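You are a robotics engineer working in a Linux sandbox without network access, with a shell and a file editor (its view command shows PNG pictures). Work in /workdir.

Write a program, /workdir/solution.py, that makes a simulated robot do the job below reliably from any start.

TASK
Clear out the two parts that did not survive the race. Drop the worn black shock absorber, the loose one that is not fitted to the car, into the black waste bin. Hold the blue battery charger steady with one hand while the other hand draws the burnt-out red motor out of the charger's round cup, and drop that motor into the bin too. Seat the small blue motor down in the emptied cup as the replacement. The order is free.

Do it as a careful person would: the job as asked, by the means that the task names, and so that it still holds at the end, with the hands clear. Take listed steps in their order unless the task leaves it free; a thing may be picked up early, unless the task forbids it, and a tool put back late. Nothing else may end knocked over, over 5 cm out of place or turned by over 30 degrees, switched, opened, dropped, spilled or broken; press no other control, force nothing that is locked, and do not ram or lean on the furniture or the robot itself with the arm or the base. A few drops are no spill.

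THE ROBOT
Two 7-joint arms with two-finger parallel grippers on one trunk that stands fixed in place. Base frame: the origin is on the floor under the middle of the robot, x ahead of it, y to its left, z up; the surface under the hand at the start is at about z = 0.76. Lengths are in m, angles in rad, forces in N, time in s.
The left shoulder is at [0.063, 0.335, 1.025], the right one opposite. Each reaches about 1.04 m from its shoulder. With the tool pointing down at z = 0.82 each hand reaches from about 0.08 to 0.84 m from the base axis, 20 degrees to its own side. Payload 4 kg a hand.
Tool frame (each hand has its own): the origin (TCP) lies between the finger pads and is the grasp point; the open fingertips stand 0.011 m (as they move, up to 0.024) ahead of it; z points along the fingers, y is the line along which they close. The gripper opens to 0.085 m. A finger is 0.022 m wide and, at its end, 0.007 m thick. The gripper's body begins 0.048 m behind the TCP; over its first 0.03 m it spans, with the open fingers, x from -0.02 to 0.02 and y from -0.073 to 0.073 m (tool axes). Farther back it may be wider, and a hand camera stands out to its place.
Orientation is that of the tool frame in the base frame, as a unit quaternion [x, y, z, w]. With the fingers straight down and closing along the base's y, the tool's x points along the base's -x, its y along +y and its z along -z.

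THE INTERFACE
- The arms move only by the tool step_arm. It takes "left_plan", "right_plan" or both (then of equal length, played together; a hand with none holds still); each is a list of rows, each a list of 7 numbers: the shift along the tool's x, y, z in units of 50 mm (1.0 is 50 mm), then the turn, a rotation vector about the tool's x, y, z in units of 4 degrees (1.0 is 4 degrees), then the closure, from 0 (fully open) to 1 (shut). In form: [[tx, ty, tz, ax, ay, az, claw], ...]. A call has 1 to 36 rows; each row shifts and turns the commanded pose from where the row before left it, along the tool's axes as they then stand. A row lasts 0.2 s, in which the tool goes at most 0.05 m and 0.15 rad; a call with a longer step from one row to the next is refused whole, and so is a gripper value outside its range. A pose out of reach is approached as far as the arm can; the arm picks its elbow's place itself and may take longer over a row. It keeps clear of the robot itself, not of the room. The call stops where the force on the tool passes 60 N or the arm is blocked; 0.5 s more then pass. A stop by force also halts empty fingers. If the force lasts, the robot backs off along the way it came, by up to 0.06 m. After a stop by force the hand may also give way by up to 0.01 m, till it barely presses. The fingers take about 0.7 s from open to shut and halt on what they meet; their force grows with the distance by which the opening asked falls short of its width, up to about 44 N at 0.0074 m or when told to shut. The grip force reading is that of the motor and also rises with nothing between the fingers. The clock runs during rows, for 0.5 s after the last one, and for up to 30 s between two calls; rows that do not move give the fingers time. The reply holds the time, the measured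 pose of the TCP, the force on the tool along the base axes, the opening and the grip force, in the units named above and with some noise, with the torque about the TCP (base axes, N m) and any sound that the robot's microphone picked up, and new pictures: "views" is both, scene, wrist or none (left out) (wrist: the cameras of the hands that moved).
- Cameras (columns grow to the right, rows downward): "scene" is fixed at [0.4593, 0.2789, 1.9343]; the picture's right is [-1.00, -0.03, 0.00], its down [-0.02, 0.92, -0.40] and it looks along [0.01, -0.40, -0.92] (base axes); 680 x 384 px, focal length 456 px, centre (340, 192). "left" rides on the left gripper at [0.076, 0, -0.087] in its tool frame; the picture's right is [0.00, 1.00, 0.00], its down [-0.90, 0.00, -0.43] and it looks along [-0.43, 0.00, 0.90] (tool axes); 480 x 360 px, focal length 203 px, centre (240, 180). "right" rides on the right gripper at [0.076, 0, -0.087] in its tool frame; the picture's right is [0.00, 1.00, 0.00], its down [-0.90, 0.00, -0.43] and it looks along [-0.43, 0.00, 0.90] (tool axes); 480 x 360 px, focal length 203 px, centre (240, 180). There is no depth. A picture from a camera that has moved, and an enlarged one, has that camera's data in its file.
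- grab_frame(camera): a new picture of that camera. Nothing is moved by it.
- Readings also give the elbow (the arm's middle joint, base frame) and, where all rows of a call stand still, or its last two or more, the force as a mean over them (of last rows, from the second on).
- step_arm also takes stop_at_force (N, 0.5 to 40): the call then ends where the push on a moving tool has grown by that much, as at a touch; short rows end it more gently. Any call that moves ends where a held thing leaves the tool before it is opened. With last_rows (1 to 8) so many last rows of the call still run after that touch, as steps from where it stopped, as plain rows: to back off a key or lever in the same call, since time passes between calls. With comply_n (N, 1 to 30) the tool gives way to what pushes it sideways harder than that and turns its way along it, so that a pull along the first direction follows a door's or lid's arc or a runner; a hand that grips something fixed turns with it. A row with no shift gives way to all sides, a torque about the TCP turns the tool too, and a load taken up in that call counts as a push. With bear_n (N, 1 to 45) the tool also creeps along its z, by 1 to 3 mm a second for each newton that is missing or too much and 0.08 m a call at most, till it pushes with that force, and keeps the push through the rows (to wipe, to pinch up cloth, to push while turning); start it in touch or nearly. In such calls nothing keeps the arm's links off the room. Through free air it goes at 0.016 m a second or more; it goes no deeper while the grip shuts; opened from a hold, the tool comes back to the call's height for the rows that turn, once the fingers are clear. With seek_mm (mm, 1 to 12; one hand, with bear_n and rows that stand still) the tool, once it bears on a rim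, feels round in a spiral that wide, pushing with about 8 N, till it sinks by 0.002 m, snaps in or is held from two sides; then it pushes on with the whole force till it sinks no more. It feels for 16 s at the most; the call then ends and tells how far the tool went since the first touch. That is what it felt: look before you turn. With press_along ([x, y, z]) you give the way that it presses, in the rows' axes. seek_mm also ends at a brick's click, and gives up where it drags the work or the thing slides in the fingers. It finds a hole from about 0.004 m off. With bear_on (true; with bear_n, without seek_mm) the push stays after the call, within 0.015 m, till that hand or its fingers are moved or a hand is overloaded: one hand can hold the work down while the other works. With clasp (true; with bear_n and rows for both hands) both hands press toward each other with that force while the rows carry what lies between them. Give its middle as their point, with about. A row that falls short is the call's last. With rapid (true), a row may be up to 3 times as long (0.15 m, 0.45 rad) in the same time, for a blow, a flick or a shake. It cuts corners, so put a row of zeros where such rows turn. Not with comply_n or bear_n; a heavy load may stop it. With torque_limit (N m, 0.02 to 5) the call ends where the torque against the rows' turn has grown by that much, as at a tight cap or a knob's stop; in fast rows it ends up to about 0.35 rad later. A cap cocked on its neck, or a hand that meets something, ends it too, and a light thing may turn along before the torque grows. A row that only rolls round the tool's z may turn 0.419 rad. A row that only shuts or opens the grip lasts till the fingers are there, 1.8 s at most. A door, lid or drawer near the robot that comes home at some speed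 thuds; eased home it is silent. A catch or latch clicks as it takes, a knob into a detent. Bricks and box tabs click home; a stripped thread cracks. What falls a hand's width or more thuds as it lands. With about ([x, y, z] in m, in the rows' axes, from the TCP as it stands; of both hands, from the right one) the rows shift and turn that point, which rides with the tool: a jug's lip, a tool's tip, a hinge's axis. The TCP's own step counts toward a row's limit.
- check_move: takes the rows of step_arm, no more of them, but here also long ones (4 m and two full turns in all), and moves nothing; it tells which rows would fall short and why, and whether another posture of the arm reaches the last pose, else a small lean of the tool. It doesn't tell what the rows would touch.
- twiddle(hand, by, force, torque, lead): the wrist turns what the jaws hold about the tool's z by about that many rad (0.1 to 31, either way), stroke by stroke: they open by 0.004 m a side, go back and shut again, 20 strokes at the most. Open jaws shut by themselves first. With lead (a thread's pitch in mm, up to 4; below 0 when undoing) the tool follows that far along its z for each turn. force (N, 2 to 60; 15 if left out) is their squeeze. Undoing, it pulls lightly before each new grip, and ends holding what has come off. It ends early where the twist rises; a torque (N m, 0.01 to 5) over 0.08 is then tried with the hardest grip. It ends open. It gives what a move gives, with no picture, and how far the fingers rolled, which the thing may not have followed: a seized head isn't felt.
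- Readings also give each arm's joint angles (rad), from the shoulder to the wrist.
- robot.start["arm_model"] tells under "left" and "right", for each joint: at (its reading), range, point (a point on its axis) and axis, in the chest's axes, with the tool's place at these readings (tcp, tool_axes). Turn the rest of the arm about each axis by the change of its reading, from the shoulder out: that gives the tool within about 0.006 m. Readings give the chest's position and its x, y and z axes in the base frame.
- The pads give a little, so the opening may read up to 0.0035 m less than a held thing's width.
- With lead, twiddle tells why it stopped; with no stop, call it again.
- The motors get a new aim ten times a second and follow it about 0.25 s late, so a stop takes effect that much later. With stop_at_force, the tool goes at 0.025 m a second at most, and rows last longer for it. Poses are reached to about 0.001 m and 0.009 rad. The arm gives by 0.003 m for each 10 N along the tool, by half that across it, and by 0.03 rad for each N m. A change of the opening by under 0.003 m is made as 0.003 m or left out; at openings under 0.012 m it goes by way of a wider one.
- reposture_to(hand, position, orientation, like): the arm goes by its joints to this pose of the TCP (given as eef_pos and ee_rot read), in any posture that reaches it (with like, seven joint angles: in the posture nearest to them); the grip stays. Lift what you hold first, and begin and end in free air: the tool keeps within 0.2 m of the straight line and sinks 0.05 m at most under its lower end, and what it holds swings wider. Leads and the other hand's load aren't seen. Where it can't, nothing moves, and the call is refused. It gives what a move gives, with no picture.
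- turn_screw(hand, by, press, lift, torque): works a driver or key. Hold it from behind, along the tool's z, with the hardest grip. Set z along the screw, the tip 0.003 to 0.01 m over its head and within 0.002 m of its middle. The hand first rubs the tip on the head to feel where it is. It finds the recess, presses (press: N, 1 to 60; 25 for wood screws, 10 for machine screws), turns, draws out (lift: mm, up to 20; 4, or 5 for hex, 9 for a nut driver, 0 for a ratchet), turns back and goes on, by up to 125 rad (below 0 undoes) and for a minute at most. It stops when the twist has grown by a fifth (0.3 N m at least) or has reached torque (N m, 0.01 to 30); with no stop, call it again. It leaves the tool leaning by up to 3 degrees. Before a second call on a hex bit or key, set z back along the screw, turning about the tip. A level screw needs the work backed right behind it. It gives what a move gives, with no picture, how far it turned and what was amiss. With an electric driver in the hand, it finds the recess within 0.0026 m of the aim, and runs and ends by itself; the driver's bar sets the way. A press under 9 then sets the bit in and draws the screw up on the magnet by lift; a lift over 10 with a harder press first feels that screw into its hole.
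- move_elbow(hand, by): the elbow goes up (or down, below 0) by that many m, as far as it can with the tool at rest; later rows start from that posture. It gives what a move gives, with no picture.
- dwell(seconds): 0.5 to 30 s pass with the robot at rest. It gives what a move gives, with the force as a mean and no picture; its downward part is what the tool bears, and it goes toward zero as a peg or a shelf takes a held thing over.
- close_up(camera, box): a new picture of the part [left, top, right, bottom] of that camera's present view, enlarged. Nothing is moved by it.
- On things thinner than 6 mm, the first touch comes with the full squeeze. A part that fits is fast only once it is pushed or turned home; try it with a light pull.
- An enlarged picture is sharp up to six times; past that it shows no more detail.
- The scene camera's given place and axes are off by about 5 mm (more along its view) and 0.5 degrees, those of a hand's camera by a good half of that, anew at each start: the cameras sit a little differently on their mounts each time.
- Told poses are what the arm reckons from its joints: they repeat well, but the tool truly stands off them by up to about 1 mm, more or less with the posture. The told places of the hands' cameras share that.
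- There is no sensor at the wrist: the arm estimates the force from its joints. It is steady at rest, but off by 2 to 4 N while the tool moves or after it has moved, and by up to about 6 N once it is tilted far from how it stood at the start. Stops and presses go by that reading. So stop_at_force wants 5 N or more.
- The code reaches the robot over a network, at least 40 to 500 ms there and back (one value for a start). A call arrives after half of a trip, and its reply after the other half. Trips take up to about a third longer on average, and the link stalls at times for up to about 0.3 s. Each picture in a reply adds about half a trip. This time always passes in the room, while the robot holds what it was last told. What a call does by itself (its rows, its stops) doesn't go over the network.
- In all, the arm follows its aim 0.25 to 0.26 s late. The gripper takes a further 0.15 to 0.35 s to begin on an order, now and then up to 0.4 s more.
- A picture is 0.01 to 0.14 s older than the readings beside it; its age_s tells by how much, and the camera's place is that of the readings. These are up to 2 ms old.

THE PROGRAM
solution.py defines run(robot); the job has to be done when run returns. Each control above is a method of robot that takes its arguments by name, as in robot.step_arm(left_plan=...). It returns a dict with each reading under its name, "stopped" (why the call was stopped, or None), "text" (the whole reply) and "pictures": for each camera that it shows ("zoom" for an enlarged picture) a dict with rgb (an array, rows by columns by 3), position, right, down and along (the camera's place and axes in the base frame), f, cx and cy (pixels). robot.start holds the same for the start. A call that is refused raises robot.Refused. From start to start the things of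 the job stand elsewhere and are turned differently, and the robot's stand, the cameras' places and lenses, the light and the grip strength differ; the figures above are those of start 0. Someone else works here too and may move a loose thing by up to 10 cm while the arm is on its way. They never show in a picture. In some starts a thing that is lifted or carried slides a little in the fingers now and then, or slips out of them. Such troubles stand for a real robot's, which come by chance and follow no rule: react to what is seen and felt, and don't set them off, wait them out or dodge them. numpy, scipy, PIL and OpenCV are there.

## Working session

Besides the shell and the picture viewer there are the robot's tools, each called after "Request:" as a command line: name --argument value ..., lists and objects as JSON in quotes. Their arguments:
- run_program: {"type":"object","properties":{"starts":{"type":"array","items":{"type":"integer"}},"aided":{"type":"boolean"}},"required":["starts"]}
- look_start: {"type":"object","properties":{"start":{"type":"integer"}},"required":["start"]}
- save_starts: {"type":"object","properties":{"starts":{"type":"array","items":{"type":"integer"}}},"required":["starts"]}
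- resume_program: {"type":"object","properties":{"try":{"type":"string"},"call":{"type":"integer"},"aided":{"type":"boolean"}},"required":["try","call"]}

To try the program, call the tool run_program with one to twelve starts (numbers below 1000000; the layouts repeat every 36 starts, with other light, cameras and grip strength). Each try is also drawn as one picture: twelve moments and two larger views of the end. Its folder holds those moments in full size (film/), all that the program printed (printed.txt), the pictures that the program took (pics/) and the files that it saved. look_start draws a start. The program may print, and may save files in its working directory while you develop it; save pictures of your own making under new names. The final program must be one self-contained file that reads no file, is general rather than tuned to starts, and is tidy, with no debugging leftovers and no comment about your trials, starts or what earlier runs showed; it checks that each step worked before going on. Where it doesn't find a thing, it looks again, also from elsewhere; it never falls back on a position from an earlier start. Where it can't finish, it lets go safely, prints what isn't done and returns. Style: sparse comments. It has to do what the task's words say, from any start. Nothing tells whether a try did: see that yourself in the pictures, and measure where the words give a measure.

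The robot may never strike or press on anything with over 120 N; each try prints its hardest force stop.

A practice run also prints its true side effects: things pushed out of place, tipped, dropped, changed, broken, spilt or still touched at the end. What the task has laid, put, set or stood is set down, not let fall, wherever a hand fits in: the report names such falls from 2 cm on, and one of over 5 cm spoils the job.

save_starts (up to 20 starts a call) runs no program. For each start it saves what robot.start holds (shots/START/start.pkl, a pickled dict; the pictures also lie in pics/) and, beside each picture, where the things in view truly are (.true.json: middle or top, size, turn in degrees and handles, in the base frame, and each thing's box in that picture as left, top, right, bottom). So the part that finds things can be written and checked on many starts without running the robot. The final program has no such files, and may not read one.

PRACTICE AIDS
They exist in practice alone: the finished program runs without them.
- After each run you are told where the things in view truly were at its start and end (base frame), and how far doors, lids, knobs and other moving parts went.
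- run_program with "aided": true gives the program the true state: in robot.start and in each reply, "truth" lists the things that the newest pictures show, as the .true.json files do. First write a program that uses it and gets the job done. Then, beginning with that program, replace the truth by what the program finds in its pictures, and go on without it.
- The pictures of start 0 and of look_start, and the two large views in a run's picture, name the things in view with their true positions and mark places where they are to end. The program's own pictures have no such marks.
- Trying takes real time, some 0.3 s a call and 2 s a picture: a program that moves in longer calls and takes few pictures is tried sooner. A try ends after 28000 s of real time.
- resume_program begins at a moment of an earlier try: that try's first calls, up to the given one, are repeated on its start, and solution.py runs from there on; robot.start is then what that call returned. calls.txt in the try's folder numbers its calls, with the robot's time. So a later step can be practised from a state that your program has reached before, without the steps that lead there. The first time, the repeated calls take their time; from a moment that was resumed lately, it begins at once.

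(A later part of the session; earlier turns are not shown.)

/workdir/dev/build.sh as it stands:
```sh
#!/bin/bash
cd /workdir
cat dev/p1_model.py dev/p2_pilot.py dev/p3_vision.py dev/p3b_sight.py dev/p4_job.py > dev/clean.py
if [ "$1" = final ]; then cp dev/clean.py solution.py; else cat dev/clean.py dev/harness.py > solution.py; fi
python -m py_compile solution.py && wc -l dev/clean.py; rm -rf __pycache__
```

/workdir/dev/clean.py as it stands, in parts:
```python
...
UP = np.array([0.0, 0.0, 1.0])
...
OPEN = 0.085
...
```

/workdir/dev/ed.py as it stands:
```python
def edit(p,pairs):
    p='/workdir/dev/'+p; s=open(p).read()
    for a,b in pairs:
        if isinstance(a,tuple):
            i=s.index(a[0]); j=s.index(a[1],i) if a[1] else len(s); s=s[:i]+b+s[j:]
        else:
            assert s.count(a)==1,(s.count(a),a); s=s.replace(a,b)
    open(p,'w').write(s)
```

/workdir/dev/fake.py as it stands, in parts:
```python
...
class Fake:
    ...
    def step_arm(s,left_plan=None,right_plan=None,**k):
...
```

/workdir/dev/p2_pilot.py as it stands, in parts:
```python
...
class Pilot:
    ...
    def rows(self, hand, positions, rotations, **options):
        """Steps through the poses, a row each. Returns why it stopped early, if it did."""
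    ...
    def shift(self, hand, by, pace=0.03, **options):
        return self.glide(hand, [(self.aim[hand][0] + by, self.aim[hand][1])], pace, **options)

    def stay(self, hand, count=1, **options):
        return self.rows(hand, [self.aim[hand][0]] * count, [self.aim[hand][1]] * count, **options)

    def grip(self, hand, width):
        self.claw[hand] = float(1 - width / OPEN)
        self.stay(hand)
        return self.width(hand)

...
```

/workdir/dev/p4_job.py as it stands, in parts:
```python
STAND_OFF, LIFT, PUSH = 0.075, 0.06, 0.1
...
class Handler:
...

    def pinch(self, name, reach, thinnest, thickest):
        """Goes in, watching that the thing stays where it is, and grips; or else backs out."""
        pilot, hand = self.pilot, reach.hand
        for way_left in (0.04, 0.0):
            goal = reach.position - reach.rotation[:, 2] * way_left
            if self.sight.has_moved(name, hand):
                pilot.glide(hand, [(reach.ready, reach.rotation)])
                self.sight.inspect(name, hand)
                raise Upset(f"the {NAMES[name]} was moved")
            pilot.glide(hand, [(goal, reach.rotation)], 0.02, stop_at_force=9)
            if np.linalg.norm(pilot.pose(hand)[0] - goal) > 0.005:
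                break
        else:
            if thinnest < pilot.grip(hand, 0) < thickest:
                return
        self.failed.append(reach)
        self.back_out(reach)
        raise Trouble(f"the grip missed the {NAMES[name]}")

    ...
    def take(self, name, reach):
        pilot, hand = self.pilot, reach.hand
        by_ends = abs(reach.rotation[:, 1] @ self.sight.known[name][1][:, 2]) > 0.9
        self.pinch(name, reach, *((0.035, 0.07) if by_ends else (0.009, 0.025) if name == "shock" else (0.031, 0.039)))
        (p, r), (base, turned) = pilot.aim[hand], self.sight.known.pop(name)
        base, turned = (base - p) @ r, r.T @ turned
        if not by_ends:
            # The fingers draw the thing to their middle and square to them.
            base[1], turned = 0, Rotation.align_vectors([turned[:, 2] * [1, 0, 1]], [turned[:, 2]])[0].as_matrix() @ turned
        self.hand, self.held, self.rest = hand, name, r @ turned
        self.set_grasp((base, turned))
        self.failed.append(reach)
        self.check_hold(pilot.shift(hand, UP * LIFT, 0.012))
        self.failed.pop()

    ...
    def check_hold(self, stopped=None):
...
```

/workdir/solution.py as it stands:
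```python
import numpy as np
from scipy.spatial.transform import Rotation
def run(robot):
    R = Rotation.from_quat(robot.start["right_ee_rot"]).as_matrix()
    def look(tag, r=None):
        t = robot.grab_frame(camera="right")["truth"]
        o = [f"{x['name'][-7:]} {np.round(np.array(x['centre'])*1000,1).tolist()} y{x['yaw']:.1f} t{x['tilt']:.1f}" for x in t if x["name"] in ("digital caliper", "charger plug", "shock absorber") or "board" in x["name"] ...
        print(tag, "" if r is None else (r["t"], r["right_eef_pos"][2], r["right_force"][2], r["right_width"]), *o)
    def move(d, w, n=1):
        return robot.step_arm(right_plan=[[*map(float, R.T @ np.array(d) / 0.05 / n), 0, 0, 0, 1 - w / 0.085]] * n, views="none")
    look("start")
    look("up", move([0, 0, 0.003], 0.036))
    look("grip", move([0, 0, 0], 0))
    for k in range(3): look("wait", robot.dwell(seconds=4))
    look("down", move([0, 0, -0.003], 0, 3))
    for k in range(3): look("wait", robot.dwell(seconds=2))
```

Request:
resume_program --try "056_start900023" --call 70 --aided true

```text
start 900023: the program ran to its end; ended at 152 s after 19 calls; force stops 0; side effects: caliper was pushed out of place; spare shock is still touched; picture: runs/059_start900023/film.png
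truly, at the start (base frame, m): shock absorber middle [0.884, -0.128, 0.781], turned -90.0 degrees; waste bin middle [0.369, -0.281, 0.895], turned 20.0 degrees; battery charger middle [0.6, 0.036, 0.79], turned -107.0 degrees; electric motor middle [0.563, -0.01, 0.829], turned -107.0 degrees; electric motor middle [0.857, 0.106, 0.8], turned 171.0 degrees; charger motor cup top [0.563, -0.01, 0.802], turned -107.0 degrees
truly, at the end (base frame, m): shock absorber middle [0.883, -0.129, 0.781], turned -126.0 degrees; waste bin middle [0.369, -0.283, 0.895], turned 20.0 degrees; battery charger middle [0.6, 0.036, 0.79], turned -107.0 degrees; electric motor middle [0.857, 0.106, 0.8], turned 171.0 degrees; charger motor cup top [0.563, -0.01, 0.802], turned -107.0 degrees; wire connector middle [0.909, -0.106, 0.776], turned -62.0 degrees; digital caliper middle [0.902, -0.057, 0.782], turned -123.0 degrees; tinned wire offcut middle [0.954, -0.101, 0.775], turned -90.0 degrees; key ring middle [0.939, -0.074, 0.777], turned -90.0 degrees; servo lead middle [0.865, -0.24, 0.769]; silicone wire offcut middle [0.995, -0.101, 0.775]; small sealed box middle [0.969, -0.039, 0.786], turned -90.0 degrees; charger plug middle [0.879, 0.005, 0.794], turned -87.0 degrees; rear right car wheel middle [0.963, -0.246, 0.793], turned to -0.0 degrees (shut 0.0, open 360.0); servo plug middle [0.942, -0.262, 0.766], turned -90.0 degrees; hex driver middle [1.027, -0.083, 0.849], turned -95.0 degrees
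truly, parts that move: rear right car wheel turns from 0 (shut) to 360 (open) degrees: -0 at the start, -0 to -0 on the way, -0 at the end
start  bsorber [884.0, -127.0, 781.0] y-96.0 t0.0 caliper [931.0, -36.0, 797.0] y-93.0 t25.0 er plug [880.0, 4.0, 794.0] y-87.0 t12.0
up (124.6, 0.8022, 1.2, 0.036) bsorber [884.0, -127.0, 781.0] y-96.0 t0.0 caliper [931.0, -36.0, 797.0] y-93.0 t25.0 er plug [880.0, 4.0, 794.0] y-87.0 t12.0
grip (126.7, 0.813, 1.9, 0.0) bsorber [882.0, -129.0, 781.0] y-125.0 t24.0 caliper [931.0, -36.0, 797.0] y-93.0 t25.0 er plug [880.0, 4.0, 794.0] y-87.0 t12.0
wait (131.6, 0.8129, 2.3, 0.0) bsorber [882.0, -129.0, 781.0] y-125.0 t25.0 caliper [902.0, -57.0, 782.0] y-123.0 t9.0 er plug [879.0, 5.0, 794.0] y-87.0 t13.0
wait (136.5, 0.8129, 2.3, 0.0) bsorber [882.0, -129.0, 781.0] y-125.0 t26.0 caliper [902.0, -57.0, 782.0] y-123.0 t9.0 er plug [879.0, 5.0, 794.0] y-87.0 t13.0
wait (141.4, 0.8129, 2.2, 0.0) bsorber [882.0, -129.0, 781.0] y-125.0 t26.0 caliper [902.0, -57.0, 782.0] y-123.0 t9.0 er plug [879.0, 5.0, 794.0] y-87.0 t13.0
down (142.9, 0.8121, 5.3, 0.0) bsorber [883.0, -129.0, 781.0] y-126.0 t30.0 caliper [902.0, -57.0, 782.0] y-123.0 t9.0 er plug [879.0, 5.0, 794.0] y-87.0 t13.0
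wait (145.8, 0.8121, 5.5, 0.0) bsorber [883.0, -129.0, 781.0] y-126.0 t30.0 caliper [902.0, -57.0, 782.0] y-123.0 t9.0 er plug [879.0, 5.0, 794.0] y-87.0 t13.0
wait (148.8, 0.8121, 5.5, 0.0) bsorber [883.0, -129.0, 781.0] y-126.0 t30.0 caliper [902.0, -57.0, 782.0] y-123.0 t9.0 er plug [879.0, 5.0, 794.0] y-87.0 t13.0
wait (151.7, 0.8121, 5.5, 0.0) bsorber [883.0, -129.0, 781.0] y-126.0 t30.0 caliper [902.0, -57.0, 782.0] y-123.0 t9.0 er plug [879.0, 5.0, 794.0] y-87.0 t13.0
```

```bash
cd /workdir; cat > dev/exp_cal.py <<'E'
import numpy as np, cv2
from scipy.spatial.transform import Rotation
def run(robot):
    R = Rotation.from_quat(robot.start["right_ee_rot"]).as_matrix()
    ref = {}
    def look(tag, r=None):
        rep = robot.close_up(camera="right", box=[100, 0, 380, 210])
        g = cv2.cvtColor(cv2.resize(np.ascontiguousarray(rep["pictures"]["zoom"]["rgb"]), (560, 420)), cv2.COLOR_RGB2GRAY).astype("f4")
        ref.setdefault("g", g)
        def off(x0, y0, x1, y1):
            m = cv2.matchTemplate(g, ref["g"][y0:y1, x0:x1], cv2.TM_CCOEFF_NORMED); y, x = np.unravel_index(m.argmax(), m.shape)
            if not (0 < y < m.shape[0] - 1 and 0 < x < m.shape[1] - 1): return np.array([99, 99.])
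            q = lambda a, b, c: 0.5 * (a - c) / (a - 2 * b + c)
            return np.array([x + q(*m[y, x - 1:x + 2]) - x0, y + q(*m[y - 1:y + 2, x]) - y0])
        t = robot.grab_frame(camera="right")["truth"]
        o = [f"{x['name'][-7:]} {np.round(np.array(x['centre'])*1000).astype(int).tolist()} y{x['yaw']:.0f} t{x['tilt']:.0f}" for x in t if x["name"] in ("digital caliper", "shock absorber")]
        print(tag, "" if r is None else (r["t"], r["right_force"][2], r["right_width"]), *o, np.round(off(200, 85, 310, 170) - off(350, 80, 450, 150), 2))
    def move(d, w, n=1):
        return robot.step_arm(right_plan=[[*map(float, R.T @ np.array(d) / 0.05 / n), 0, 0, 0, 1 - w / 0.085]] * n, views="none")
    look("start")
    for k in range(3): look("wait", robot.dwell(seconds=20))
    move([0, 0, 0.03], 0.036, 3); move([0, 0, 0], 0); robot.dwell(seconds=10); move([0, 0, 0], 0.036)
    look("air", move([0, 0, -0.03], 0.036, 6))
    move([0, 0, -0.008], 0.036, 4); r = robot.dwell(seconds=10); print(r["right_force"]); 
    look("press", move([0, 0, 0.008], 0.036, 2))
    look("wait", robot.dwell(seconds=5))
    for w in (0.03, 0.026, 0.022, 0.018, 0):
        look("close", move([0, 0, 0], w)); look("wait", robot.dwell(seconds=5))
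E
cp dev/exp_cal.py solution.py
```

```text
(no output)
```

Request:
resume_program --try "056_start900023" --call 70 --aided true

```text
start 900023: the program ran to its end; ended at 266 s after 56 calls; force stops 0; side effects: caliper was pushed out of place; caliper is still touched; spare shock is still touched; picture: runs/060_start900023/film.png
truly, at the start (base frame, m): shock absorber middle [0.884, -0.128, 0.781], turned -90.0 degrees; waste bin middle [0.369, -0.281, 0.895], turned 20.0 degrees; battery charger middle [0.6, 0.036, 0.79], turned -107.0 degrees; electric motor middle [0.563, -0.01, 0.829], turned -107.0 degrees; electric motor middle [0.857, 0.106, 0.8], turned 171.0 degrees; charger motor cup top [0.563, -0.01, 0.802], turned -107.0 degrees
truly, at the end (base frame, m): shock absorber middle [0.877, -0.129, 0.781], turned -127.0 degrees; waste bin middle [0.369, -0.283, 0.895], turned 20.0 degrees; battery charger middle [0.6, 0.036, 0.79], turned -107.0 degrees; electric motor middle [0.857, 0.106, 0.8], turned 171.0 degrees; charger motor cup top [0.563, -0.01, 0.802], turned -107.0 degrees; digital caliper middle [0.898, -0.066, 0.782], turned -130.0 degrees; o-ring middle [0.951, -0.135, 0.774], turned -90.0 degrees; tinned wire offcut middle [0.956, -0.101, 0.775], turned -92.0 degrees; key ring middle [0.942, -0.073, 0.777], turned -86.0 degrees; servo lead middle [0.865, -0.24, 0.769]; silicone wire offcut middle [0.996, -0.101, 0.775]; small sealed box middle [0.969, -0.039, 0.786], turned -90.0 degrees; charger plug middle [0.879, 0.004, 0.794], turned -87.0 degrees; rear right car wheel middle [0.963, -0.246, 0.793], turned to -0.0 degrees (shut 0.0, open 360.0); servo plug middle [0.942, -0.262, 0.766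], turned -90.0 degrees; battery charger cord middle [0.75, -0.031, 0.796]
truly, parts that move: rear right car wheel turns from 0 (shut) to 360 (open) degrees: -0 at the start, -0 to -0 on the way, -0 at the end
start  bsorber [884, -127, 781] y-96 t0 caliper [931, -36, 797] y-93 t25 [-0. -0.]
wait (143.9, 1.6, 0.036) bsorber [884, -127, 781] y-96 t0 caliper [931, -36, 797] y-93 t25 [-0.15 -0.05]
wait (165.1, 1.6, 0.036) bsorber [884, -127, 781] y-96 t0 caliper [931, -36, 797] y-93 t25 [-0.14 -0.07]
wait (186.3, 1.5, 0.036) bsorber [884, -127, 781] y-96 t0 caliper [931, -36, 797] y-93 t25 [-0.14 -0.07]
air (205.0, 2.3, 0.036) bsorber [884, -127, 781] y-96 t0 caliper [931, -36, 797] y-93 t25 [-0.77 -0.04]
[-4.2, 0.1, 6.7]
press (218.8, 0.8, 0.036) bsorber [873, -126, 781] y-107 t5 caliper [894, -62, 782] y-133 t7 [ 97.22 100.7 ]
wait (225.0, 0.7, 0.036) bsorber [873, -126, 781] y-107 t5 caliper [894, -62, 782] y-133 t7 [ 98.1 100.1]
close (226.8, 0.9, 0.03) bsorber [874, -127, 781] y-108 t0 caliper [894, -63, 782] y-133 t7 [97.96 99.98]
wait (233.0, 0.7, 0.03) bsorber [874, -127, 781] y-108 t1 caliper [894, -63, 782] y-133 t7 [ 98.06 100.09]
close (234.8, 0.8, 0.026) bsorber [875, -128, 781] y-109 t0 caliper [895, -63, 782] y-132 t7 [ 98.06 100.09]
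wait (241.0, 0.8, 0.026) bsorber [875, -128, 781] y-109 t0 caliper [895, -63, 782] y-132 t7 [ 98.06 100.09]
close (243.0, 0.8, 0.022) bsorber [877, -129, 781] y-109 t0 caliper [896, -64, 782] y-131 t7 [ 98.01 100.06]
wait (249.2, 0.8, 0.022) bsorber [877, -129, 781] y-110 t0 caliper [896, -64, 782] y-131 t7 [ 98.05 100.08]
close (251.0, 1.2, 0.0181) bsorber [878, -129, 781] y-114 t0 caliper [897, -65, 782] y-131 t7 [98.32 98.89]
wait (257.2, 1.2, 0.0183) bsorber [878, -129, 781] y-114 t0 caliper [897, -65, 782] y-131 t7 [98.17 99.71]
close (259.6, 3.8, 0.016) bsorber [877, -129, 781] y-127 t2 caliper [899, -66, 782] y-130 t7 [-190.66  -85.63]
wait (265.7, 3.9, 0.016) bsorber [877, -129, 781] y-127 t2 caliper [898, -66, 782] y-130 t7 [98.09 97.94]
```

```bash
cd /workdir; python - <<'E'
s=open('dev/exp_cal.py').read()
s=s[:s.index('    look("start")')]+'''    look("start")
    print(sorted({x["name"] for x in robot.grab_frame(camera="scene")["truth"]} | {x["name"] for x in robot.grab_frame(camera="right")["truth"]}))
    look("up", move([0, 0, 0.002], 0.036))
    y = R[:, 1] * [1, 1, 0]
    for k in range(4):
        look("side", move(y * 0.002, 0.036)); look("wait", robot.dwell(seconds=4))
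'''
open('solution.py','w').write(s)
E
```

```text
(no output)
```

Request:
resume_program --try "056_start900023" --call 70 --aided true

```text
start 900023: the program ran to its end; ended at 152 s after 31 calls; force stops 0; side effects: none; picture: runs/061_start900023/film.png
truly, at the start (base frame, m): shock absorber middle [0.884, -0.128, 0.781], turned -90.0 degrees; waste bin middle [0.369, -0.281, 0.895], turned 20.0 degrees; battery charger middle [0.6, 0.036, 0.79], turned -107.0 degrees; electric motor middle [0.563, -0.01, 0.829], turned -107.0 degrees; electric motor middle [0.857, 0.106, 0.8], turned 171.0 degrees; charger motor cup top [0.563, -0.01, 0.802], turned -107.0 degrees
truly, at the end (base frame, m): shock absorber middle [0.884, -0.127, 0.781], turned -96.0 degrees; waste bin middle [0.369, -0.283, 0.895], turned 20.0 degrees; battery charger middle [0.6, 0.036, 0.79], turned -107.0 degrees; electric motor middle [0.857, 0.106, 0.8], turned 171.0 degrees; charger motor cup top [0.563, -0.01, 0.802], turned -107.0 degrees; small retaining clip middle [0.887, -0.148, 0.761], turned -90.0 degrees; wire connector middle [0.916, -0.096, 0.776], turned -90.0 degrees; o-ring middle [0.951, -0.135, 0.774], turned -90.0 degrees; wheel hex spacer middle [0.918, -0.071, 0.776], turned -90.0 degrees; tinned wire offcut middle [0.954, -0.101, 0.775], turned -90.0 degrees; key ring middle [0.938, -0.074, 0.777], turned -90.0 degrees; servo lead middle [0.865, -0.24, 0.769]; digital caliper middle [0.931, -0.036, 0.797], turned -93.0 degrees; silicone wire offcut middle [0.995, -0.101, 0.775]; small sealed box middle [0.969, -0.039, 0.786], turned -90.0 degrees; rear right car wheel middle [0.963, -0.246, 0.793], turned to -0.0 degrees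 (shut 0.0, open 360.0)
truly, parts that move: rear right car wheel turns from 0 (shut) to 360 (open) degrees: -0 at the start, -0 to -0 on the way, -0 at the end
start  bsorber [884, -127, 781] y-96 t0 caliper [931, -36, 797] y-93 t25 [-0. -0.]
['battery charger', 'charger motor cup', 'charger plug', 'digital caliper', 'electric motor', 'key ring', 'o-ring', 'rear right car wheel', 'servo lead', 'shock absorber', 'silicone wire offcut', 'small sealed box', 'tinned wire offcut', 'waste bin', 'wheel hex spacer', 'wire connector']
up (125.3, 0.3, 0.036) bsorber [884, -127, 781] y-96 t0 caliper [931, -36, 797] y-93 t25 [0.72 0.35]
side (126.7, 1.2, 0.036) bsorber [884, -127, 781] y-96 t0 caliper [931, -36, 797] y-93 t25 [ 0.29 -0.16]
wait (131.9, 1.1, 0.036) bsorber [884, -127, 781] y-96 t0 caliper [931, -36, 797] y-93 t25 [ 0.65 -0.06]
side (133.3, 1.9, 0.036) bsorber [884, -127, 781] y-96 t0 caliper [931, -36, 797] y-93 t25 [-0.04 -0.03]
wait (138.5, 1.8, 0.036) bsorber [884, -127, 781] y-96 t0 caliper [931, -36, 797] y-93 t25 [ 0.19 -0.03]
side (139.8, 1.2, 0.036) bsorber [884, -127, 781] y-96 t0 caliper [931, -36, 797] y-93 t25 [0.02 0.04]
wait (145.0, 1.2, 0.036) bsorber [884, -127, 781] y-96 t0 caliper [931, -36, 797] y-93 t25 [0.27 0.11]
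side (146.4, 2.3, 0.036) bsorber [884, -127, 781] y-96 t0 caliper [931, -36, 797] y-93 t25 [-1.04 -0.02]
wait (151.6, 2.2, 0.036) bsorber [884, -127, 781] y-96 t0 caliper [931, -36, 797] y-93 t25 [-0.9  -0.36]
```

```bash
cd /workdir; python - <<'E'
s=open('dev/exp_cal.py').read()
s=s[:s.index('    look("start")')]+'''    look("up", move([0, 0, 0.0015], 0.036))
    y = -R[:, 1] * [1, 1, 0]
    for k in range(5):
        move(y * 0.002, 0.036); look("wait", robot.dwell(seconds=6))
'''
open('solution.py','w').write(s)
E
```

```text
(no output)
```

Request:
resume_program --try "056_start900023" --call 70 --aided true

```text
start 900023: the program ran to its end; ended at 165 s after 23 calls; force stops 0; side effects: caliper was pushed out of place; picture: runs/062_start900023/film.png
truly, at the start (base frame, m): shock absorber middle [0.884, -0.128, 0.781], turned -90.0 degrees; waste bin middle [0.369, -0.281, 0.895], turned 20.0 degrees; battery charger middle [0.6, 0.036, 0.79], turned -107.0 degrees; electric motor middle [0.563, -0.01, 0.829], turned -107.0 degrees; electric motor middle [0.857, 0.106, 0.8], turned 171.0 degrees; charger motor cup top [0.563, -0.01, 0.802], turned -107.0 degrees
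truly, at the end (base frame, m): shock absorber middle [0.874, -0.127, 0.781], turned -91.0 degrees; waste bin middle [0.369, -0.283, 0.895], turned 20.0 degrees; battery charger middle [0.6, 0.036, 0.79], turned -107.0 degrees; electric motor middle [0.857, 0.106, 0.8], turned 171.0 degrees; charger motor cup top [0.563, -0.01, 0.802], turned -107.0 degrees; digital caliper middle [0.893, -0.062, 0.782], turned -134.0 degrees; o-ring middle [0.951, -0.135, 0.774], turned -90.0 degrees; key ring middle [0.938, -0.074, 0.777], turned -90.0 degrees; tinned wire offcut middle [0.954, -0.101, 0.775], turned -90.0 degrees; servo lead middle [0.865, -0.24, 0.769]; charger plug middle [0.879, 0.005, 0.794], turned -87.0 degrees; silicone wire offcut middle [0.995, -0.101, 0.775]; small sealed box middle [0.969, -0.039, 0.786], turned -90.0 degrees; battery charger cord middle [0.75, -0.031, 0.796]; rear right car wheel middle [0.963, -0.246, 0.793], turned to -0.0 degrees (shut 0.0, open 360.0); servo plug middle [0.942, -0.262, 0.766], turned -90.0 degrees
truly, parts that move: rear right car wheel turns from 0 (shut) to 360 (open) degrees: -0 at the start, -0 to -0 on the way, -0 at the end
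up (124.3, 1.2, 0.036) bsorber [884, -127, 781] y-96 t0 caliper [931, -36, 797] y-93 t25 [-0. -0.]
wait (132.5, 0.2, 0.036) bsorber [874, -127, 781] y-91 t0 caliper [893, -62, 782] y-134 t7 [92.99 99.24]
wait (140.5, 0.6, 0.036) bsorber [874, -127, 781] y-91 t0 caliper [893, -62, 782] y-134 t7 [87.64 98.82]
wait (148.6, 1.0, 0.036) bsorber [874, -127, 781] y-91 t0 caliper [893, -62, 782] y-134 t7 [-207.61  -82.4 ]
wait (156.7, 1.4, 0.036) bsorber [874, -127, 781] y-91 t0 caliper [893, -62, 782] y-134 t7 [76.97 98.05]
wait (164.7, 0.6, 0.036) bsorber [874, -127, 781] y-91 t0 caliper [893, -62, 782] y-134 t7 [-212.47  -82.37]
```

```bash
cd /workdir; python - <<'E'
s=open('dev/exp_cal.py').read()
s=s[:s.index('    look("start")')]+'''    up = [*map(float, R.T @ np.array([0, 0, 0.02]) / 0.05), 0, 0, 0, 1]
    r = robot.step_arm(right_plan=[[0, 0, 0, 0, 0, 0, 1]] + [up] * 4, views="none")
    def see(tag, r):
        t = robot.grab_frame(camera="right")["truth"]
        print(tag, r["t"], r["right_width"], [(x["centre"], x["yaw"], x["tilt"]) for x in t if x["name"] == "digital caliper"])
    see("lifted", r)
    for k in range(4): see("wait", robot.dwell(seconds=1 + 2 * k))
'''
open('solution.py','w').write(s)
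E
```

```text
(no output)
```

Request:
resume_program --try "056_start900023" --call 70 --aided true

```text
start 900023: the program ran to its end; ended at 145 s after 10 calls; force stops 0; side effects: spare shock is still touched; picture: runs/063_start900023/film.png
truly, at the start (base frame, m): shock absorber middle [0.884, -0.128, 0.781], turned -90.0 degrees; waste bin middle [0.369, -0.281, 0.895], turned 20.0 degrees; battery charger middle [0.6, 0.036, 0.79], turned -107.0 degrees; electric motor middle [0.563, -0.01, 0.829], turned -107.0 degrees; electric motor middle [0.857, 0.106, 0.8], turned 171.0 degrees; charger motor cup top [0.563, -0.01, 0.802], turned -107.0 degrees
truly, at the end (base frame, m): shock absorber middle [0.879, -0.127, 0.861], turned -127.0 degrees; waste bin middle [0.369, -0.283, 0.895], turned 20.0 degrees; battery charger middle [0.6, 0.036, 0.79], turned -107.0 degrees; electric motor middle [0.857, 0.106, 0.8], turned 171.0 degrees; charger motor cup top [0.563, -0.01, 0.802], turned -107.0 degrees; wheel hex spacer middle [0.918, -0.071, 0.776], turned -90.0 degrees; key ring middle [0.938, -0.074, 0.777], turned -90.0 degrees; tinned wire offcut middle [0.954, -0.101, 0.775], turned -90.0 degrees; digital caliper middle [0.931, -0.036, 0.797], turned -93.0 degrees; charger plug middle [0.88, 0.004, 0.794], turned -87.0 degrees; servo lead middle [0.865, -0.24, 0.769]; small sealed box middle [0.969, -0.039, 0.786], turned -90.0 degrees; silicone wire offcut middle [0.995, -0.101, 0.775]; hex driver middle [1.027, -0.083, 0.849], turned -95.0 degrees; rear right car wheel middle [0.963, -0.246, 0.793], turned to -0.0 degrees (shut 0.0, open 360.0); hex driver middle [1.029, -0.063, 0.849], turned -95.0 degrees
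truly, parts that move: rear right car wheel turns from 0 (shut) to 360 (open) degrees: -0 at the start, -0 to -0 on the way, -0 at the end
lifted 125.0 0.016 [([0.931, -0.036, 0.797], -93.0, 25)]
wait 126.9 0.016 [([0.931, -0.036, 0.797], -93.0, 25)]
wait 130.8 0.016 [([0.931, -0.036, 0.797], -93.0, 25)]
wait 136.7 0.016 [([0.931, -0.036, 0.797], -93.0, 25)]
wait 144.6 0.016 [([0.931, -0.036, 0.797], -93.0, 25)]
```

```bash
cd /workdir; python - <<'E'
s=open('solution.py').read()
s=s.replace("np.array([0, 0, 0.02])","np.array([0, 0, 0.008])").replace("[up] * 4","[up]").replace('print(tag, r["t"], r["right_width"],','print(tag, r["t"], r["right_width"], r["right_finger_force"], [(x["centre"], x["yaw"], x["tilt"]) for x in t if x["name"] == "shock absorber"],')
open('solution.py','w').write(s)
E
grep -h "grip missed" runs/*/dbg.txt | sort | uniq -c; grep -h -A1 "pinch" runs/0[3-5]*/dbg.txt | grep -o "width 0.0.." | sort | uniq -c
```

```text
      1    !! Trouble the grip missed
      2    !! Trouble the grip missed the charger
      9    !! Trouble the grip missed the shock absorber
      9 width 0.003
     38 width 0.004
     10 width 0.015
     35 width 0.016
     98 width 0.035
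```

Request:
resume_program --try "056_start900023" --call 70 --aided true

```text
start 900023: the program ran to its end; ended at 145 s after 10 calls; force stops 0; side effects: spare shock is still touched; picture: runs/064_start900023/film.png
truly, at the start (base frame, m): shock absorber middle [0.884, -0.128, 0.781], turned -90.0 degrees; waste bin middle [0.369, -0.281, 0.895], turned 20.0 degrees; battery charger middle [0.6, 0.036, 0.79], turned -107.0 degrees; electric motor middle [0.563, -0.01, 0.829], turned -107.0 degrees; electric motor middle [0.857, 0.106, 0.8], turned 171.0 degrees; charger motor cup top [0.563, -0.01, 0.802], turned -107.0 degrees
truly, at the end (base frame, m): shock absorber middle [0.879, -0.127, 0.788], turned -127.0 degrees; waste bin middle [0.369, -0.283, 0.895], turned 20.0 degrees; battery charger middle [0.6, 0.036, 0.79], turned -107.0 degrees; electric motor middle [0.857, 0.106, 0.8], turned 171.0 degrees; charger motor cup top [0.563, -0.01, 0.802], turned -107.0 degrees; wire connector middle [0.916, -0.096, 0.776], turned -90.0 degrees; wheel hex spacer middle [0.918, -0.071, 0.776], turned -90.0 degrees; key ring middle [0.938, -0.074, 0.777], turned -90.0 degrees; tinned wire offcut middle [0.954, -0.101, 0.775], turned -90.0 degrees; servo lead middle [0.865, -0.24, 0.769]; digital caliper middle [0.931, -0.036, 0.797], turned -93.0 degrees; silicone wire offcut middle [0.995, -0.101, 0.775]; small sealed box middle [0.969, -0.039, 0.786], turned -90.0 degrees; charger plug middle [0.88, 0.004, 0.794], turned -87.0 degrees; rear right car wheel middle [0.963, -0.246, 0.793], turned to -0.0 degrees (shut 0.0, open 360.0); servo plug middle [0.942, -0.262, 0.766], turned -90.0 degrees
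truly, parts that move: rear right car wheel turns from 0 (shut) to 360 (open) degrees: -0 at the start, -0 to -0 on the way, -0 at the end
lifted 124.4 0.016 43.1 [([0.879, -0.127, 0.788], -127.0, 3)] [([0.931, -0.036, 0.797], -93.0, 25)]
wait 126.4 0.016 42.9 [([0.879, -0.127, 0.788], -127.0, 3)] [([0.931, -0.036, 0.797], -93.0, 25)]
wait 130.3 0.016 42.2 [([0.879, -0.127, 0.788], -127.0, 3)] [([0.931, -0.036, 0.797], -93.0, 25)]
wait 136.3 0.016 43.0 [([0.879, -0.127, 0.788], -127.0, 3)] [([0.931, -0.036, 0.797], -93.0, 25)]
wait 144.2 0.016 43.3 [([0.879, -0.127, 0.788], -127.0, 3)] [([0.931, -0.036, 0.797], -93.0, 25)]
```

```bash
cd /workdir/dev; cat > /tmp/e3.py <<'E'
from ed import edit
edit('p2_pilot.py',[('''    def grip(self, hand, width):
        self.claw[hand] = float(1 - width / OPEN)
        self.stay(hand)
''','''    def grip(self, hand, width, rise=0.0):
        self.claw[hand], (p, r) = float(1 - width / OPEN), self.aim[hand]
        positions = [p, p, p + UP * rise] if rise else [p]
        self.rows(hand, positions, [r] * len(positions))
''')])
edit('p4_job.py',[
('def pinch(self, name, reach, thinnest, thickest):','def pinch(self, name, reach, thinnest, thickest, rise=0.0):'),
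('if thinnest < pilot.grip(hand, 0) < thickest:','if thinnest < pilot.grip(hand, 0, rise) < thickest:'),
('''        self.pinch(name, reach, *((0.035, 0.07) if by_ends else (0.009, 0.025) if name == "shock" else (0.031, 0.039)))
        (p, r), (base, turned) = pilot.aim[hand], self.sight.known.pop(name)
        base, turned = (base - p) @ r, r.T @ turned
''','''        widths = (0.035, 0.07) if by_ends else (0.009, 0.025) if name == "shock" else (0.031, 0.039)
        rise = 0.0 if pilot.busy else 0.008  # a hand that rests on the pit board unsettles what is propped up there
        self.pinch(name, reach, *widths, rise)
        (p, r), (base, turned) = pilot.aim[hand], self.sight.known.pop(name)
        base, turned = (base + UP * rise - p) @ r, r.T @ turned
'''),
('self.check_hold(pilot.shift(hand, UP * LIFT, 0.012))','self.check_hold(pilot.shift(hand, UP * (LIFT - rise), 0.012))'),
])
E
PYTHONPATH=. python /tmp/e3.py; ./build.sh
```

```text
1905 dev/clean.py
```

Request:
run_program --starts '[900023,900059,900095,900131,900167,900003,900008,900031]'

```text
start 900023: the program ran to its end; ended at 204 s after 110 calls; force stops 0; side effects: none; picture: runs/065_start900023/film.png
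truly, at the start (base frame, m): shock absorber middle [0.884, -0.128, 0.781], turned -90.0 degrees; waste bin middle [0.369, -0.281, 0.895], turned 20.0 degrees; battery charger middle [0.6, 0.036, 0.79], turned -107.0 degrees; electric motor middle [0.563, -0.01, 0.829], turned -107.0 degrees; electric motor middle [0.857, 0.106, 0.8], turned 171.0 degrees; charger motor cup top [0.563, -0.01, 0.802], turned -107.0 degrees
truly, at the end (base frame, m): shock absorber middle [0.37, -0.314, 0.772], turned -84.0 degrees; waste bin middle [0.369, -0.281, 0.895], turned 20.0 degrees; battery charger middle [0.6, 0.036, 0.79], turned -107.0 degrees; electric motor middle [0.564, -0.01, 0.829], turned 167.0 degrees; charger motor cup top [0.563, -0.01, 0.802], turned -107.0 degrees; motor shaft middle [0.564, -0.01, 0.836], turned to -0.0 degrees (shut 0.0, open 360.0); charger mode dial middle [0.561, 0.095, 0.81], turned to 0.0 degrees (shut 0.0, open 120.0); charger start key middle [0.546, 0.047, 0.802], slid to -0.0 (shut 0.0, open 0.002); front right car wheel middle [0.706, -0.227, 0.793], turned to -0.0 degrees (shut 0.0, open 360.0); battery charger cord middle [0.75, -0.031, 0.796]; front suspension arm middle [0.701, -0.262, 0.782], turned to -0.0 degrees (shut 0.0, open 6.0)
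truly, parts that move: lower washers drawer slides from 0 (shut) to 125 (open) mm: 0 at the start, 0 to 0 on the way, 0 at the end; upper bearings drawer slides from 0 (shut) to 125 (open) mm: 0 at the start, 0 to 0 on the way, 0 at the end; upper washers drawer slides from 0 (shut) to 125 (open) mm: 0 at the start, 0 to 0 on the way, 0 at the end; lower bearings drawer slides from 0 (shut) to 125 (open) mm: 0 at the start, 0 to 0 on the way, 0 at the end; lower wheel nuts drawer slides from 0 (shut) to 125 (open) mm: 0 at the start, 0 to 0 on the way, 0 at the end; upper spur gears drawer slides from 0 (shut) to 125 (open) mm: 0 at the start, 0 to 0 on the way, 0 at the end; upper wheel nuts drawer slides from 0 (shut) to 125 (open) mm: 0 at the start, 0 to 0 on the way, 0 at the end; motor shaft turns from 0 (shut) to 360 (open) degrees: -0 at the start, -0 to 2.1 on the way, -0 at the end
Done: the shock absorber and the red motor are in the bin, and the blue motor is in the cup.

start 900059: the program ran to its end; ended at 217 s after 122 calls; force stops 0; side effects: none; picture: runs/065_start900059/film.png
truly, at the start (base frame, m): shock absorber middle [0.884, -0.128, 0.781], turned -90.0 degrees; waste bin middle [0.369, -0.281, 0.895], turned 20.0 degrees; battery charger middle [0.6, 0.036, 0.79], turned -107.0 degrees; electric motor middle [0.563, -0.01, 0.829], turned -107.0 degrees; electric motor middle [0.857, 0.106, 0.8], turned 171.0 degrees; charger motor cup top [0.563, -0.01, 0.802], turned -107.0 degrees
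truly, at the end (base frame, m): waste bin middle [0.37, -0.282, 0.895], turned 20.0 degrees; battery charger middle [0.6, 0.036, 0.79], turned -107.0 degrees; electric motor middle [0.564, -0.01, 0.829], turned 165.0 degrees; charger motor cup top [0.563, -0.01, 0.802], turned -107.0 degrees; charger mode dial middle [0.561, 0.095, 0.81], turned to 0.0 degrees (shut 0.0, open 120.0); motor shaft middle [0.564, -0.01, 0.836], turned to 0.0 degrees (shut 0.0, open 360.0); charger start key middle [0.546, 0.047, 0.802], slid to -0.0 (shut 0.0, open 0.002)
truly, parts that move: lower washers drawer slides from 0 (shut) to 125 (open) mm: 0 at the start, 0 to 0 on the way, 0 at the end; upper washers drawer slides from 0 (shut) to 125 (open) mm: 0 at the start, 0 to 0 on the way, 0 at the end; upper bearings drawer slides from 0 (shut) to 125 (open) mm: 0 at the start, 0 to 0 on the way, 0 at the end; lower bearings drawer slides from 0 (shut) to 125 (open) mm: 0 at the start, 0 to 0 on the way, 0 at the end; motor shaft turns from 0 (shut) to 360 (open) degrees: -0 at the start, -0.2 to -0 on the way, 0 at the end; charger mode dial turns from 0 (shut) to 120 (open) degrees: 0 at the start, 0 to 0 on the way, 0 at the end; charger start key slides from 0 (shut) to 2 (open) mm: -0 at the start, -0 to -0 on the way, -0 at the end; motor shaft turns from 0 (shut) to 360 (open) degrees: 0 at the start, 0 to 0 on the way, 0 at the end
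Done: the shock absorber and the red motor are in the bin, and the blue motor is in the cup.

start 900095: the program ran to its end; ended at 270 s after 145 calls; force stops 0; side effects: none; picture: runs/065_start900095/film.png
truly, at the start (base frame, m): shock absorber middle [0.884, -0.128, 0.781], turned -90.0 degrees; waste bin middle [0.369, -0.281, 0.895], turned 20.0 degrees; battery charger middle [0.6, 0.036, 0.79], turned -107.0 degrees; electric motor middle [0.563, -0.01, 0.829], turned -107.0 degrees; electric motor middle [0.857, 0.106, 0.8], turned 171.0 degrees; charger motor cup top [0.563, -0.01, 0.802], turned -107.0 degrees
truly, at the end (base frame, m): shock absorber middle [0.366, -0.293, 0.772], turned -159.0 degrees; waste bin middle [0.37, -0.283, 0.895], turned 20.0 degrees; battery charger middle [0.6, 0.036, 0.79], turned -107.0 degrees; electric motor middle [0.392, -0.328, 0.782], turned -148.0 degrees; electric motor middle [0.564, -0.01, 0.829], turned 166.0 degrees; charger motor cup top [0.563, -0.01, 0.802], turned -107.0 degrees; charger mode dial middle [0.562, 0.095, 0.81], turned to 0.0 degrees (shut 0.0, open 120.0); charger start key middle [0.546, 0.047, 0.802], slid to -0.0 (shut 0.0, open 0.002); front left car wheel middle [0.694, -0.376, 0.793], turned to -0.0 degrees (shut 0.0, open 360.0)
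truly, parts that move: lower washers drawer slides from 0 (shut) to 125 (open) mm: 0 at the start, 0 to 0 on the way, 0 at the end; upper washers drawer slides from 0 (shut) to 125 (open) mm: 0 at the start, 0 to 0 on the way, 0 at the end; upper bearings drawer slides from 0 (shut) to 125 (open) mm: 0 at the start, 0 to 0 on the way, 0 at the end; lower bearings drawer slides from 0 (shut) to 125 (open) mm: 0 at the start, 0 to 0 on the way, 0 at the end; motor shaft turns from 0 (shut) to 360 (open) degrees: -0 at the start, -0 to 1.9 on the way, -0 at the end; charger mode dial turns from 0 (shut) to 120 (open) degrees: 0 at the start, 0 to 0 on the way, 0 at the end; charger start key slides from 0 (shut) to 2 (open) mm: -0 at the start, -0 to -0 on the way, -0 at the end; motor shaft turns from 0 (shut) to 360 (open) degrees: 0 at the start, 0 to 0 on the way, 0 at the end
Done: the shock absorber and the red motor are in the bin, and the blue motor is in the cup.

start 900131: the program ran to its end; ended at 184 s after 101 calls; force stops 0; side effects: none; picture: runs/065_start900131/film.png
truly, at the start (base frame, m): shock absorber middle [0.884, -0.128, 0.781], turned -90.0 degrees; waste bin middle [0.369, -0.281, 0.895], turned 20.0 degrees; battery charger middle [0.6, 0.036, 0.79], turned -107.0 degrees; electric motor middle [0.563, -0.01, 0.829], turned -107.0 degrees; electric motor middle [0.857, 0.106, 0.8], turned 171.0 degrees; charger motor cup top [0.563, -0.01, 0.802], turned -107.0 degrees
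truly, at the end (base frame, m): waste bin middle [0.368, -0.284, 0.895], turned 20.0 degrees; battery charger middle [0.6, 0.036, 0.79], turned -107.0 degrees; electric motor middle [0.352, -0.328, 0.782], turned 141.0 degrees; electric motor middle [0.564, -0.01, 0.829], turned 171.0 degrees; charger motor cup top [0.563, -0.01, 0.802], turned -107.0 degrees; motor shaft middle [0.564, -0.01, 0.836], turned to -0.0 degrees (shut 0.0, open 360.0); charger mode dial middle [0.562, 0.095, 0.81], turned to 0.0 degrees (shut 0.0, open 120.0); charger start key middle [0.546, 0.047, 0.802], slid to -0.0 (shut 0.0, open 0.002); front right car wheel middle [0.706, -0.227, 0.793], turned to -0.0 degrees (shut 0.0, open 360.0); front suspension arm middle [0.701, -0.262, 0.782], turned to -0.0 degrees (shut 0.0, open 6.0); battery charger cord middle [0.75, -0.031, 0.796]
truly, parts that move: front right car wheel turns from 0 (shut) to 360 (open) degrees: -0 at the start, -0 to -0 on the way, -0 at the end; motor shaft turns from 0 (shut) to 360 (open) degrees: -0 at the start, -0 to 1.1 on the way, -0 at the end; charger mode dial turns from 0 (shut) to 120 (open) degrees: 0 at the start, 0 to 0 on the way, 0 at the end; charger start key slides from 0 (shut) to 2 (open) mm: -0 at the start, -0 to -0 on the way, -0 at the end; motor shaft turns from 0 (shut) to 360 (open) degrees: 0 at the start, 0 to 0 on the way, 0 at the end; motor shaft turns from 0 (shut) to 360 (open) degrees: -0 at the start, -0 to -0 on the way, -0 at the end; right steering hub turns from -18 (shut) to 18 (open) degrees: -0 at the start, -0 to -0 on the way, -0 at the end; front suspension arm turns from 0 (shut) to 6 (open) degrees: -0 at the start, -0 to -0 on the way, -0 at the end
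Done: the shock absorber and the red motor are in the bin, and the blue motor is in the cup.

start 900167: the program ran to its end; ended at 229 s after 123 calls; force stops 0; side effects: none; picture: runs/065_start900167/film.png
truly, at the start (base frame, m): shock absorber middle [0.884, -0.128, 0.781], turned -90.0 degrees; waste bin middle [0.369, -0.281, 0.895], turned 20.0 degrees; battery charger middle [0.6, 0.036, 0.79], turned -107.0 degrees; electric motor middle [0.563, -0.01, 0.829], turned -107.0 degrees; electric motor middle [0.857, 0.106, 0.8], turned 171.0 degrees; charger motor cup top [0.563, -0.01, 0.802], turned -107.0 degrees
truly, at the end (base frame, m): shock absorber middle [0.344, -0.323, 0.772], turned 145.0 degrees; waste bin middle [0.37, -0.282, 0.895], turned 20.0 degrees; battery charger middle [0.6, 0.036, 0.79], turned -107.0 degrees; electric motor middle [0.562, -0.009, 0.829], turned 121.0 degrees; charger motor cup top [0.563, -0.01, 0.802], turned -107.0 degrees; motor shaft middle [0.562, -0.009, 0.836], turned to 0.0 degrees (shut 0.0, open 360.0); front right car wheel middle [0.706, -0.227, 0.793], turned to -0.0 degrees (shut 0.0, open 360.0); right steering hub middle [0.709, -0.243, 0.792], turned to -0.0 degrees (shut -18.0, open 18.0); charger start key middle [0.546, 0.047, 0.802], slid to -0.0 (shut 0.0, open 0.002); front suspension arm middle [0.701, -0.262, 0.782], turned to -0.0 degrees (shut 0.0, open 6.0); battery charger cord middle [0.75, -0.031, 0.796]
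truly, parts that move: lower washers drawer slides from 0 (shut) to 125 (open) mm: 0 at the start, 0 to 0 on the way, 0 at the end; upper washers drawer slides from 0 (shut) to 125 (open) mm: 0 at the start, 0 to 0 on the way, 0 at the end; upper bearings drawer slides from 0 (shut) to 125 (open) mm: 0 at the start, 0 to 0 on the way, 0 at the end; lower bearings drawer slides from 0 (shut) to 125 (open) mm: 0 at the start, 0 to 0 on the way, 0 at the end; lower wheel nuts drawer slides from 0 (shut) to 125 (open) mm: 0 at the start, 0 to 0 on the way, 0 at the end; motor shaft turns from 0 (shut) to 360 (open) degrees: -0 at the start, -0 to 1.1 on the way, 0 at the end; charger mode dial turns from 0 (shut) to 120 (open) degrees: 0 at the start, 0 to 0 on the way, 0 at the end; charger start key slides from 0 (shut) to 2 (open) mm: -0 at the start, -0 to -0 on the way, -0 at the end
Done: the shock absorber and the red motor are in the bin, and the blue motor is in the cup.

start 900003: the program ran to its end; ended at 199 s after 100 calls; force stops 0; side effects: none; picture: runs/065_start900003/film.png
truly, at the start (base frame, m): shock absorber middle [0.834, -0.178, 0.781], turned -90.0 degrees; waste bin middle [0.277, -0.16, 0.895], turned 97.0 degrees; battery charger middle [0.579, 0.053, 0.79], turned -103.0 degrees; electric motor middle [0.545, 0.004, 0.829], turned -103.0 degrees; electric motor middle [0.811, 0.057, 0.8], turned -14.0 degrees; charger motor cup top [0.545, 0.004, 0.802], turned -103.0 degrees; charger mode dial middle [0.537, 0.109, 0.81], turned to 0.0 degrees (shut 0.0, open 120.0)
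truly, at the end (base frame, m): waste bin middle [0.277, -0.16, 0.895], turned 97.0 degrees; battery charger middle [0.579, 0.053, 0.79], turned -103.0 degrees; electric motor middle [0.546, 0.005, 0.829], turned -13.0 degrees; charger motor cup top [0.545, 0.004, 0.802], turned -103.0 degrees; motor shaft middle [0.546, 0.005, 0.836], turned to -0.0 degrees (shut 0.0, open 360.0); charger mode dial middle [0.537, 0.109, 0.81], turned to 0.0 degrees (shut 0.0, open 120.0); upper washers drawer middle [0.93, 0.219, 1.008], slid to 0.0 (shut 0.0, open 0.125); charger start key middle [0.525, 0.061, 0.802], slid to -0.0 (shut 0.0, open 0.002); lower washers drawer middle [0.93, 0.219, 0.935], slid to 0.0 (shut 0.0, open 0.125); sponge middle [0.59, 0.28, 0.776]
truly, parts that move: charger mode dial turns from 0 (shut) to 120 (open) degrees: 0 at the start, 0 to 0 on the way, 0 at the end; lower washers drawer slides from 0 (shut) to 125 (open) mm: 0 at the start, 0 to 0 on the way, 0 at the end; motor shaft turns from 0 (shut) to 360 (open) degrees: 0 at the start, 0 to 0 on the way, -0 at the end; charger start key slides from 0 (shut) to 2 (open) mm: -0 at the start, -0 to -0 on the way, -0 at the end; upper bearings drawer slides from 0 (shut) to 125 (open) mm: 0 at the start, 0 to 0 on the way, 0 at the end; motor shaft turns from 0 (shut) to 360 (open) degrees: -0 at the start, -0 to -0 on the way, -0 at the end; motor shaft turns from 0 (shut) to 360 (open) degrees: 0 at the start, 0 to 0 on the way, 0 at the end; upper washers drawer slides from 0 (shut) to 125 (open) mm: 0 at the start, 0 to 0 on the way, 0 at the end
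Done: the shock absorber and the red motor are in the bin, and the blue motor is in the cup.

start 900008: the program ran to its end; ended at 193 s after 99 calls; force stops 0; side effects: none; picture: runs/065_start900008/film.png
truly, at the start (base frame, m): shock absorber middle [0.516, 0.028, 0.781], turned 90.0 degrees; waste bin middle [0.947, 0.228, 0.895], turned -104.0 degrees; battery charger middle [0.749, -0.161, 0.79], turned 135.0 degrees; electric motor middle [0.726, -0.107, 0.829], turned 135.0 degrees; electric motor middle [0.408, -0.275, 0.8], turned 28.0 degrees; charger motor cup top [0.726, -0.107, 0.802], turned 135.0 degrees; upper washers drawer middle [0.42, -0.369, 1.008], slid to 0.0 (shut 0.0, open 0.125); lower washers drawer middle [0.42, -0.369, 0.935], slid to 0.0 (shut 0.0, open 0.125); hex driver middle [0.373, -0.017, 0.849], turned 86.0 degrees; hex driver middle [0.371, -0.038, 0.849], turned 86.0 degrees; hex driver middle [0.37, -0.058, 0.849], turned 86.0 degrees; lower wheel nuts drawer middle [0.42, -0.466, 0.935], slid to 0.0 (shut 0.0, open 0.125); hex driver middle [0.368, -0.078, 0.849], turned 86.0 degrees; hex driver middle [0.363, -0.139, 0.849], turned 86.0 degrees; rear right car wheel middle [0.437, 0.145, 0.793], turned to -0.0 degrees (shut 0.0, open 360.0); upper bearings drawer middle [0.42, -0.369, 0.862], slid to 0.0 (shut 0.0, open 0.125)
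truly, at the end (base frame, m): waste bin middle [0.947, 0.228, 0.895], turned -104.0 degrees; battery charger middle [0.749, -0.161, 0.79], turned 135.0 degrees; electric motor middle [1.001, 0.253, 0.782], turned -47.0 degrees; electric motor middle [0.726, -0.106, 0.829], turned 29.0 degrees; charger motor cup top [0.726, -0.107, 0.802], turned 135.0 degrees; upper washers drawer middle [0.42, -0.369, 1.008], slid to 0.0 (shut 0.0, open 0.125)
truly, parts that move: upper washers drawer slides from 0 (shut) to 125 (open) mm: 0 at the start, 0 to 0 on the way, 0 at the end; lower washers drawer slides from 0 (shut) to 125 (open) mm: 0 at the start, 0 to 0 on the way, 0 at the end; lower wheel nuts drawer slides from 0 (shut) to 125 (open) mm: 0 at the start, 0 to 0 on the way, 0 at the end; rear right car wheel turns from 0 (shut) to 360 (open) degrees: -0 at the start, -0 to -0 on the way, -0 at the end; upper bearings drawer slides from 0 (shut) to 125 (open) mm: 0 at the start, 0 to 0 on the way, 0 at the end; charger mode dial turns from 0 (shut) to 120 (open) degrees: 0 at the start, 0 to 0 on the way, 0 at the end; charger start key slides from 0 (shut) to 2 (open) mm: -0 at the start, -0 to -0 on the way, -0 at the end; motor shaft turns from 0 (shut) to 360 (open) degrees: -0 at the start, -1.5 to -0 on the way, 0 at the end
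Done: the shock absorber and the red motor are in the bin, and the blue motor is in the cup.

start 900031: the program ran to its end; ended at 206 s after 99 calls; force stops 0; side effects: none; picture: runs/065_start900031/film.png
truly, at the start (base frame, m): shock absorber middle [0.834, -0.078, 0.781], turned -90.0 degrees; waste bin middle [0.324, -0.195, 0.895], turned 140.0 degrees; battery charger middle [0.519, 0.089, 0.79], turned -16.0 degrees; electric motor middle [0.566, 0.053, 0.829], turned -16.0 degrees; electric motor middle [0.792, 0.198, 0.8], turned 63.0 degrees; charger motor cup top [0.566, 0.053, 0.802], turned -16.0 degrees
truly, at the end (base frame, m): waste bin middle [0.326, -0.195, 0.895], turned 140.0 degrees; battery charger middle [0.519, 0.089, 0.79], turned -16.0 degrees; electric motor middle [0.566, 0.053, 0.829], turned 83.0 degrees; motor shaft middle [0.566, 0.053, 0.836], turned to 0.0 degrees (shut 0.0, open 360.0); charger start key middle [0.509, 0.035, 0.802], slid to -0.0 (shut 0.0, open 0.002); charger mode dial middle [0.461, 0.049, 0.81], turned to 0.0 degrees (shut 0.0, open 120.0); battery charger cord middle [0.694, 0.096, 0.789]; upper washers drawer middle [0.93, 0.319, 1.008], slid to 0.0 (shut 0.0, open 0.125); kitchen scale middle [0.32, -0.55, 0.769], turned -90.0 degrees; battery pack middle [0.505, -0.57, 0.771], turned -94.0 degrees
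truly, parts that move: motor shaft turns from 0 (shut) to 360 (open) degrees: 0 at the start, -0.7 to 0 on the way, 0 at the end; charger mode dial turns from 0 (shut) to 120 (open) degrees: 0 at the start, 0 to 0 on the way, 0 at the end; charger start key slides from 0 (shut) to 2 (open) mm: -0 at the start, -0 to -0 on the way, -0 at the end; front right car wheel turns from 0 (shut) to 360 (open) degrees: -0 at the start, -0 to -0 on the way, -0 at the end; right steering hub turns from -18 (shut) to 18 (open) degrees: -0 at the start, -0 to -0 on the way, -0 at the end; motor shaft turns from 0 (shut) to 360 (open) degrees: 0 at the start, 0 to 0 on the way, 0 at the end; motor shaft turns from 0 (shut) to 360 (open) degrees: 0 at the start, 0 to 0 on the way, 0 at the end; front suspension arm turns from 0 (shut) to 6 (open) degrees: -0 at the start, -0 to -0 on the way, -0 at the end
Done: the shock absorber and the red motor are in the bin, and the blue motor is in the cup.
```

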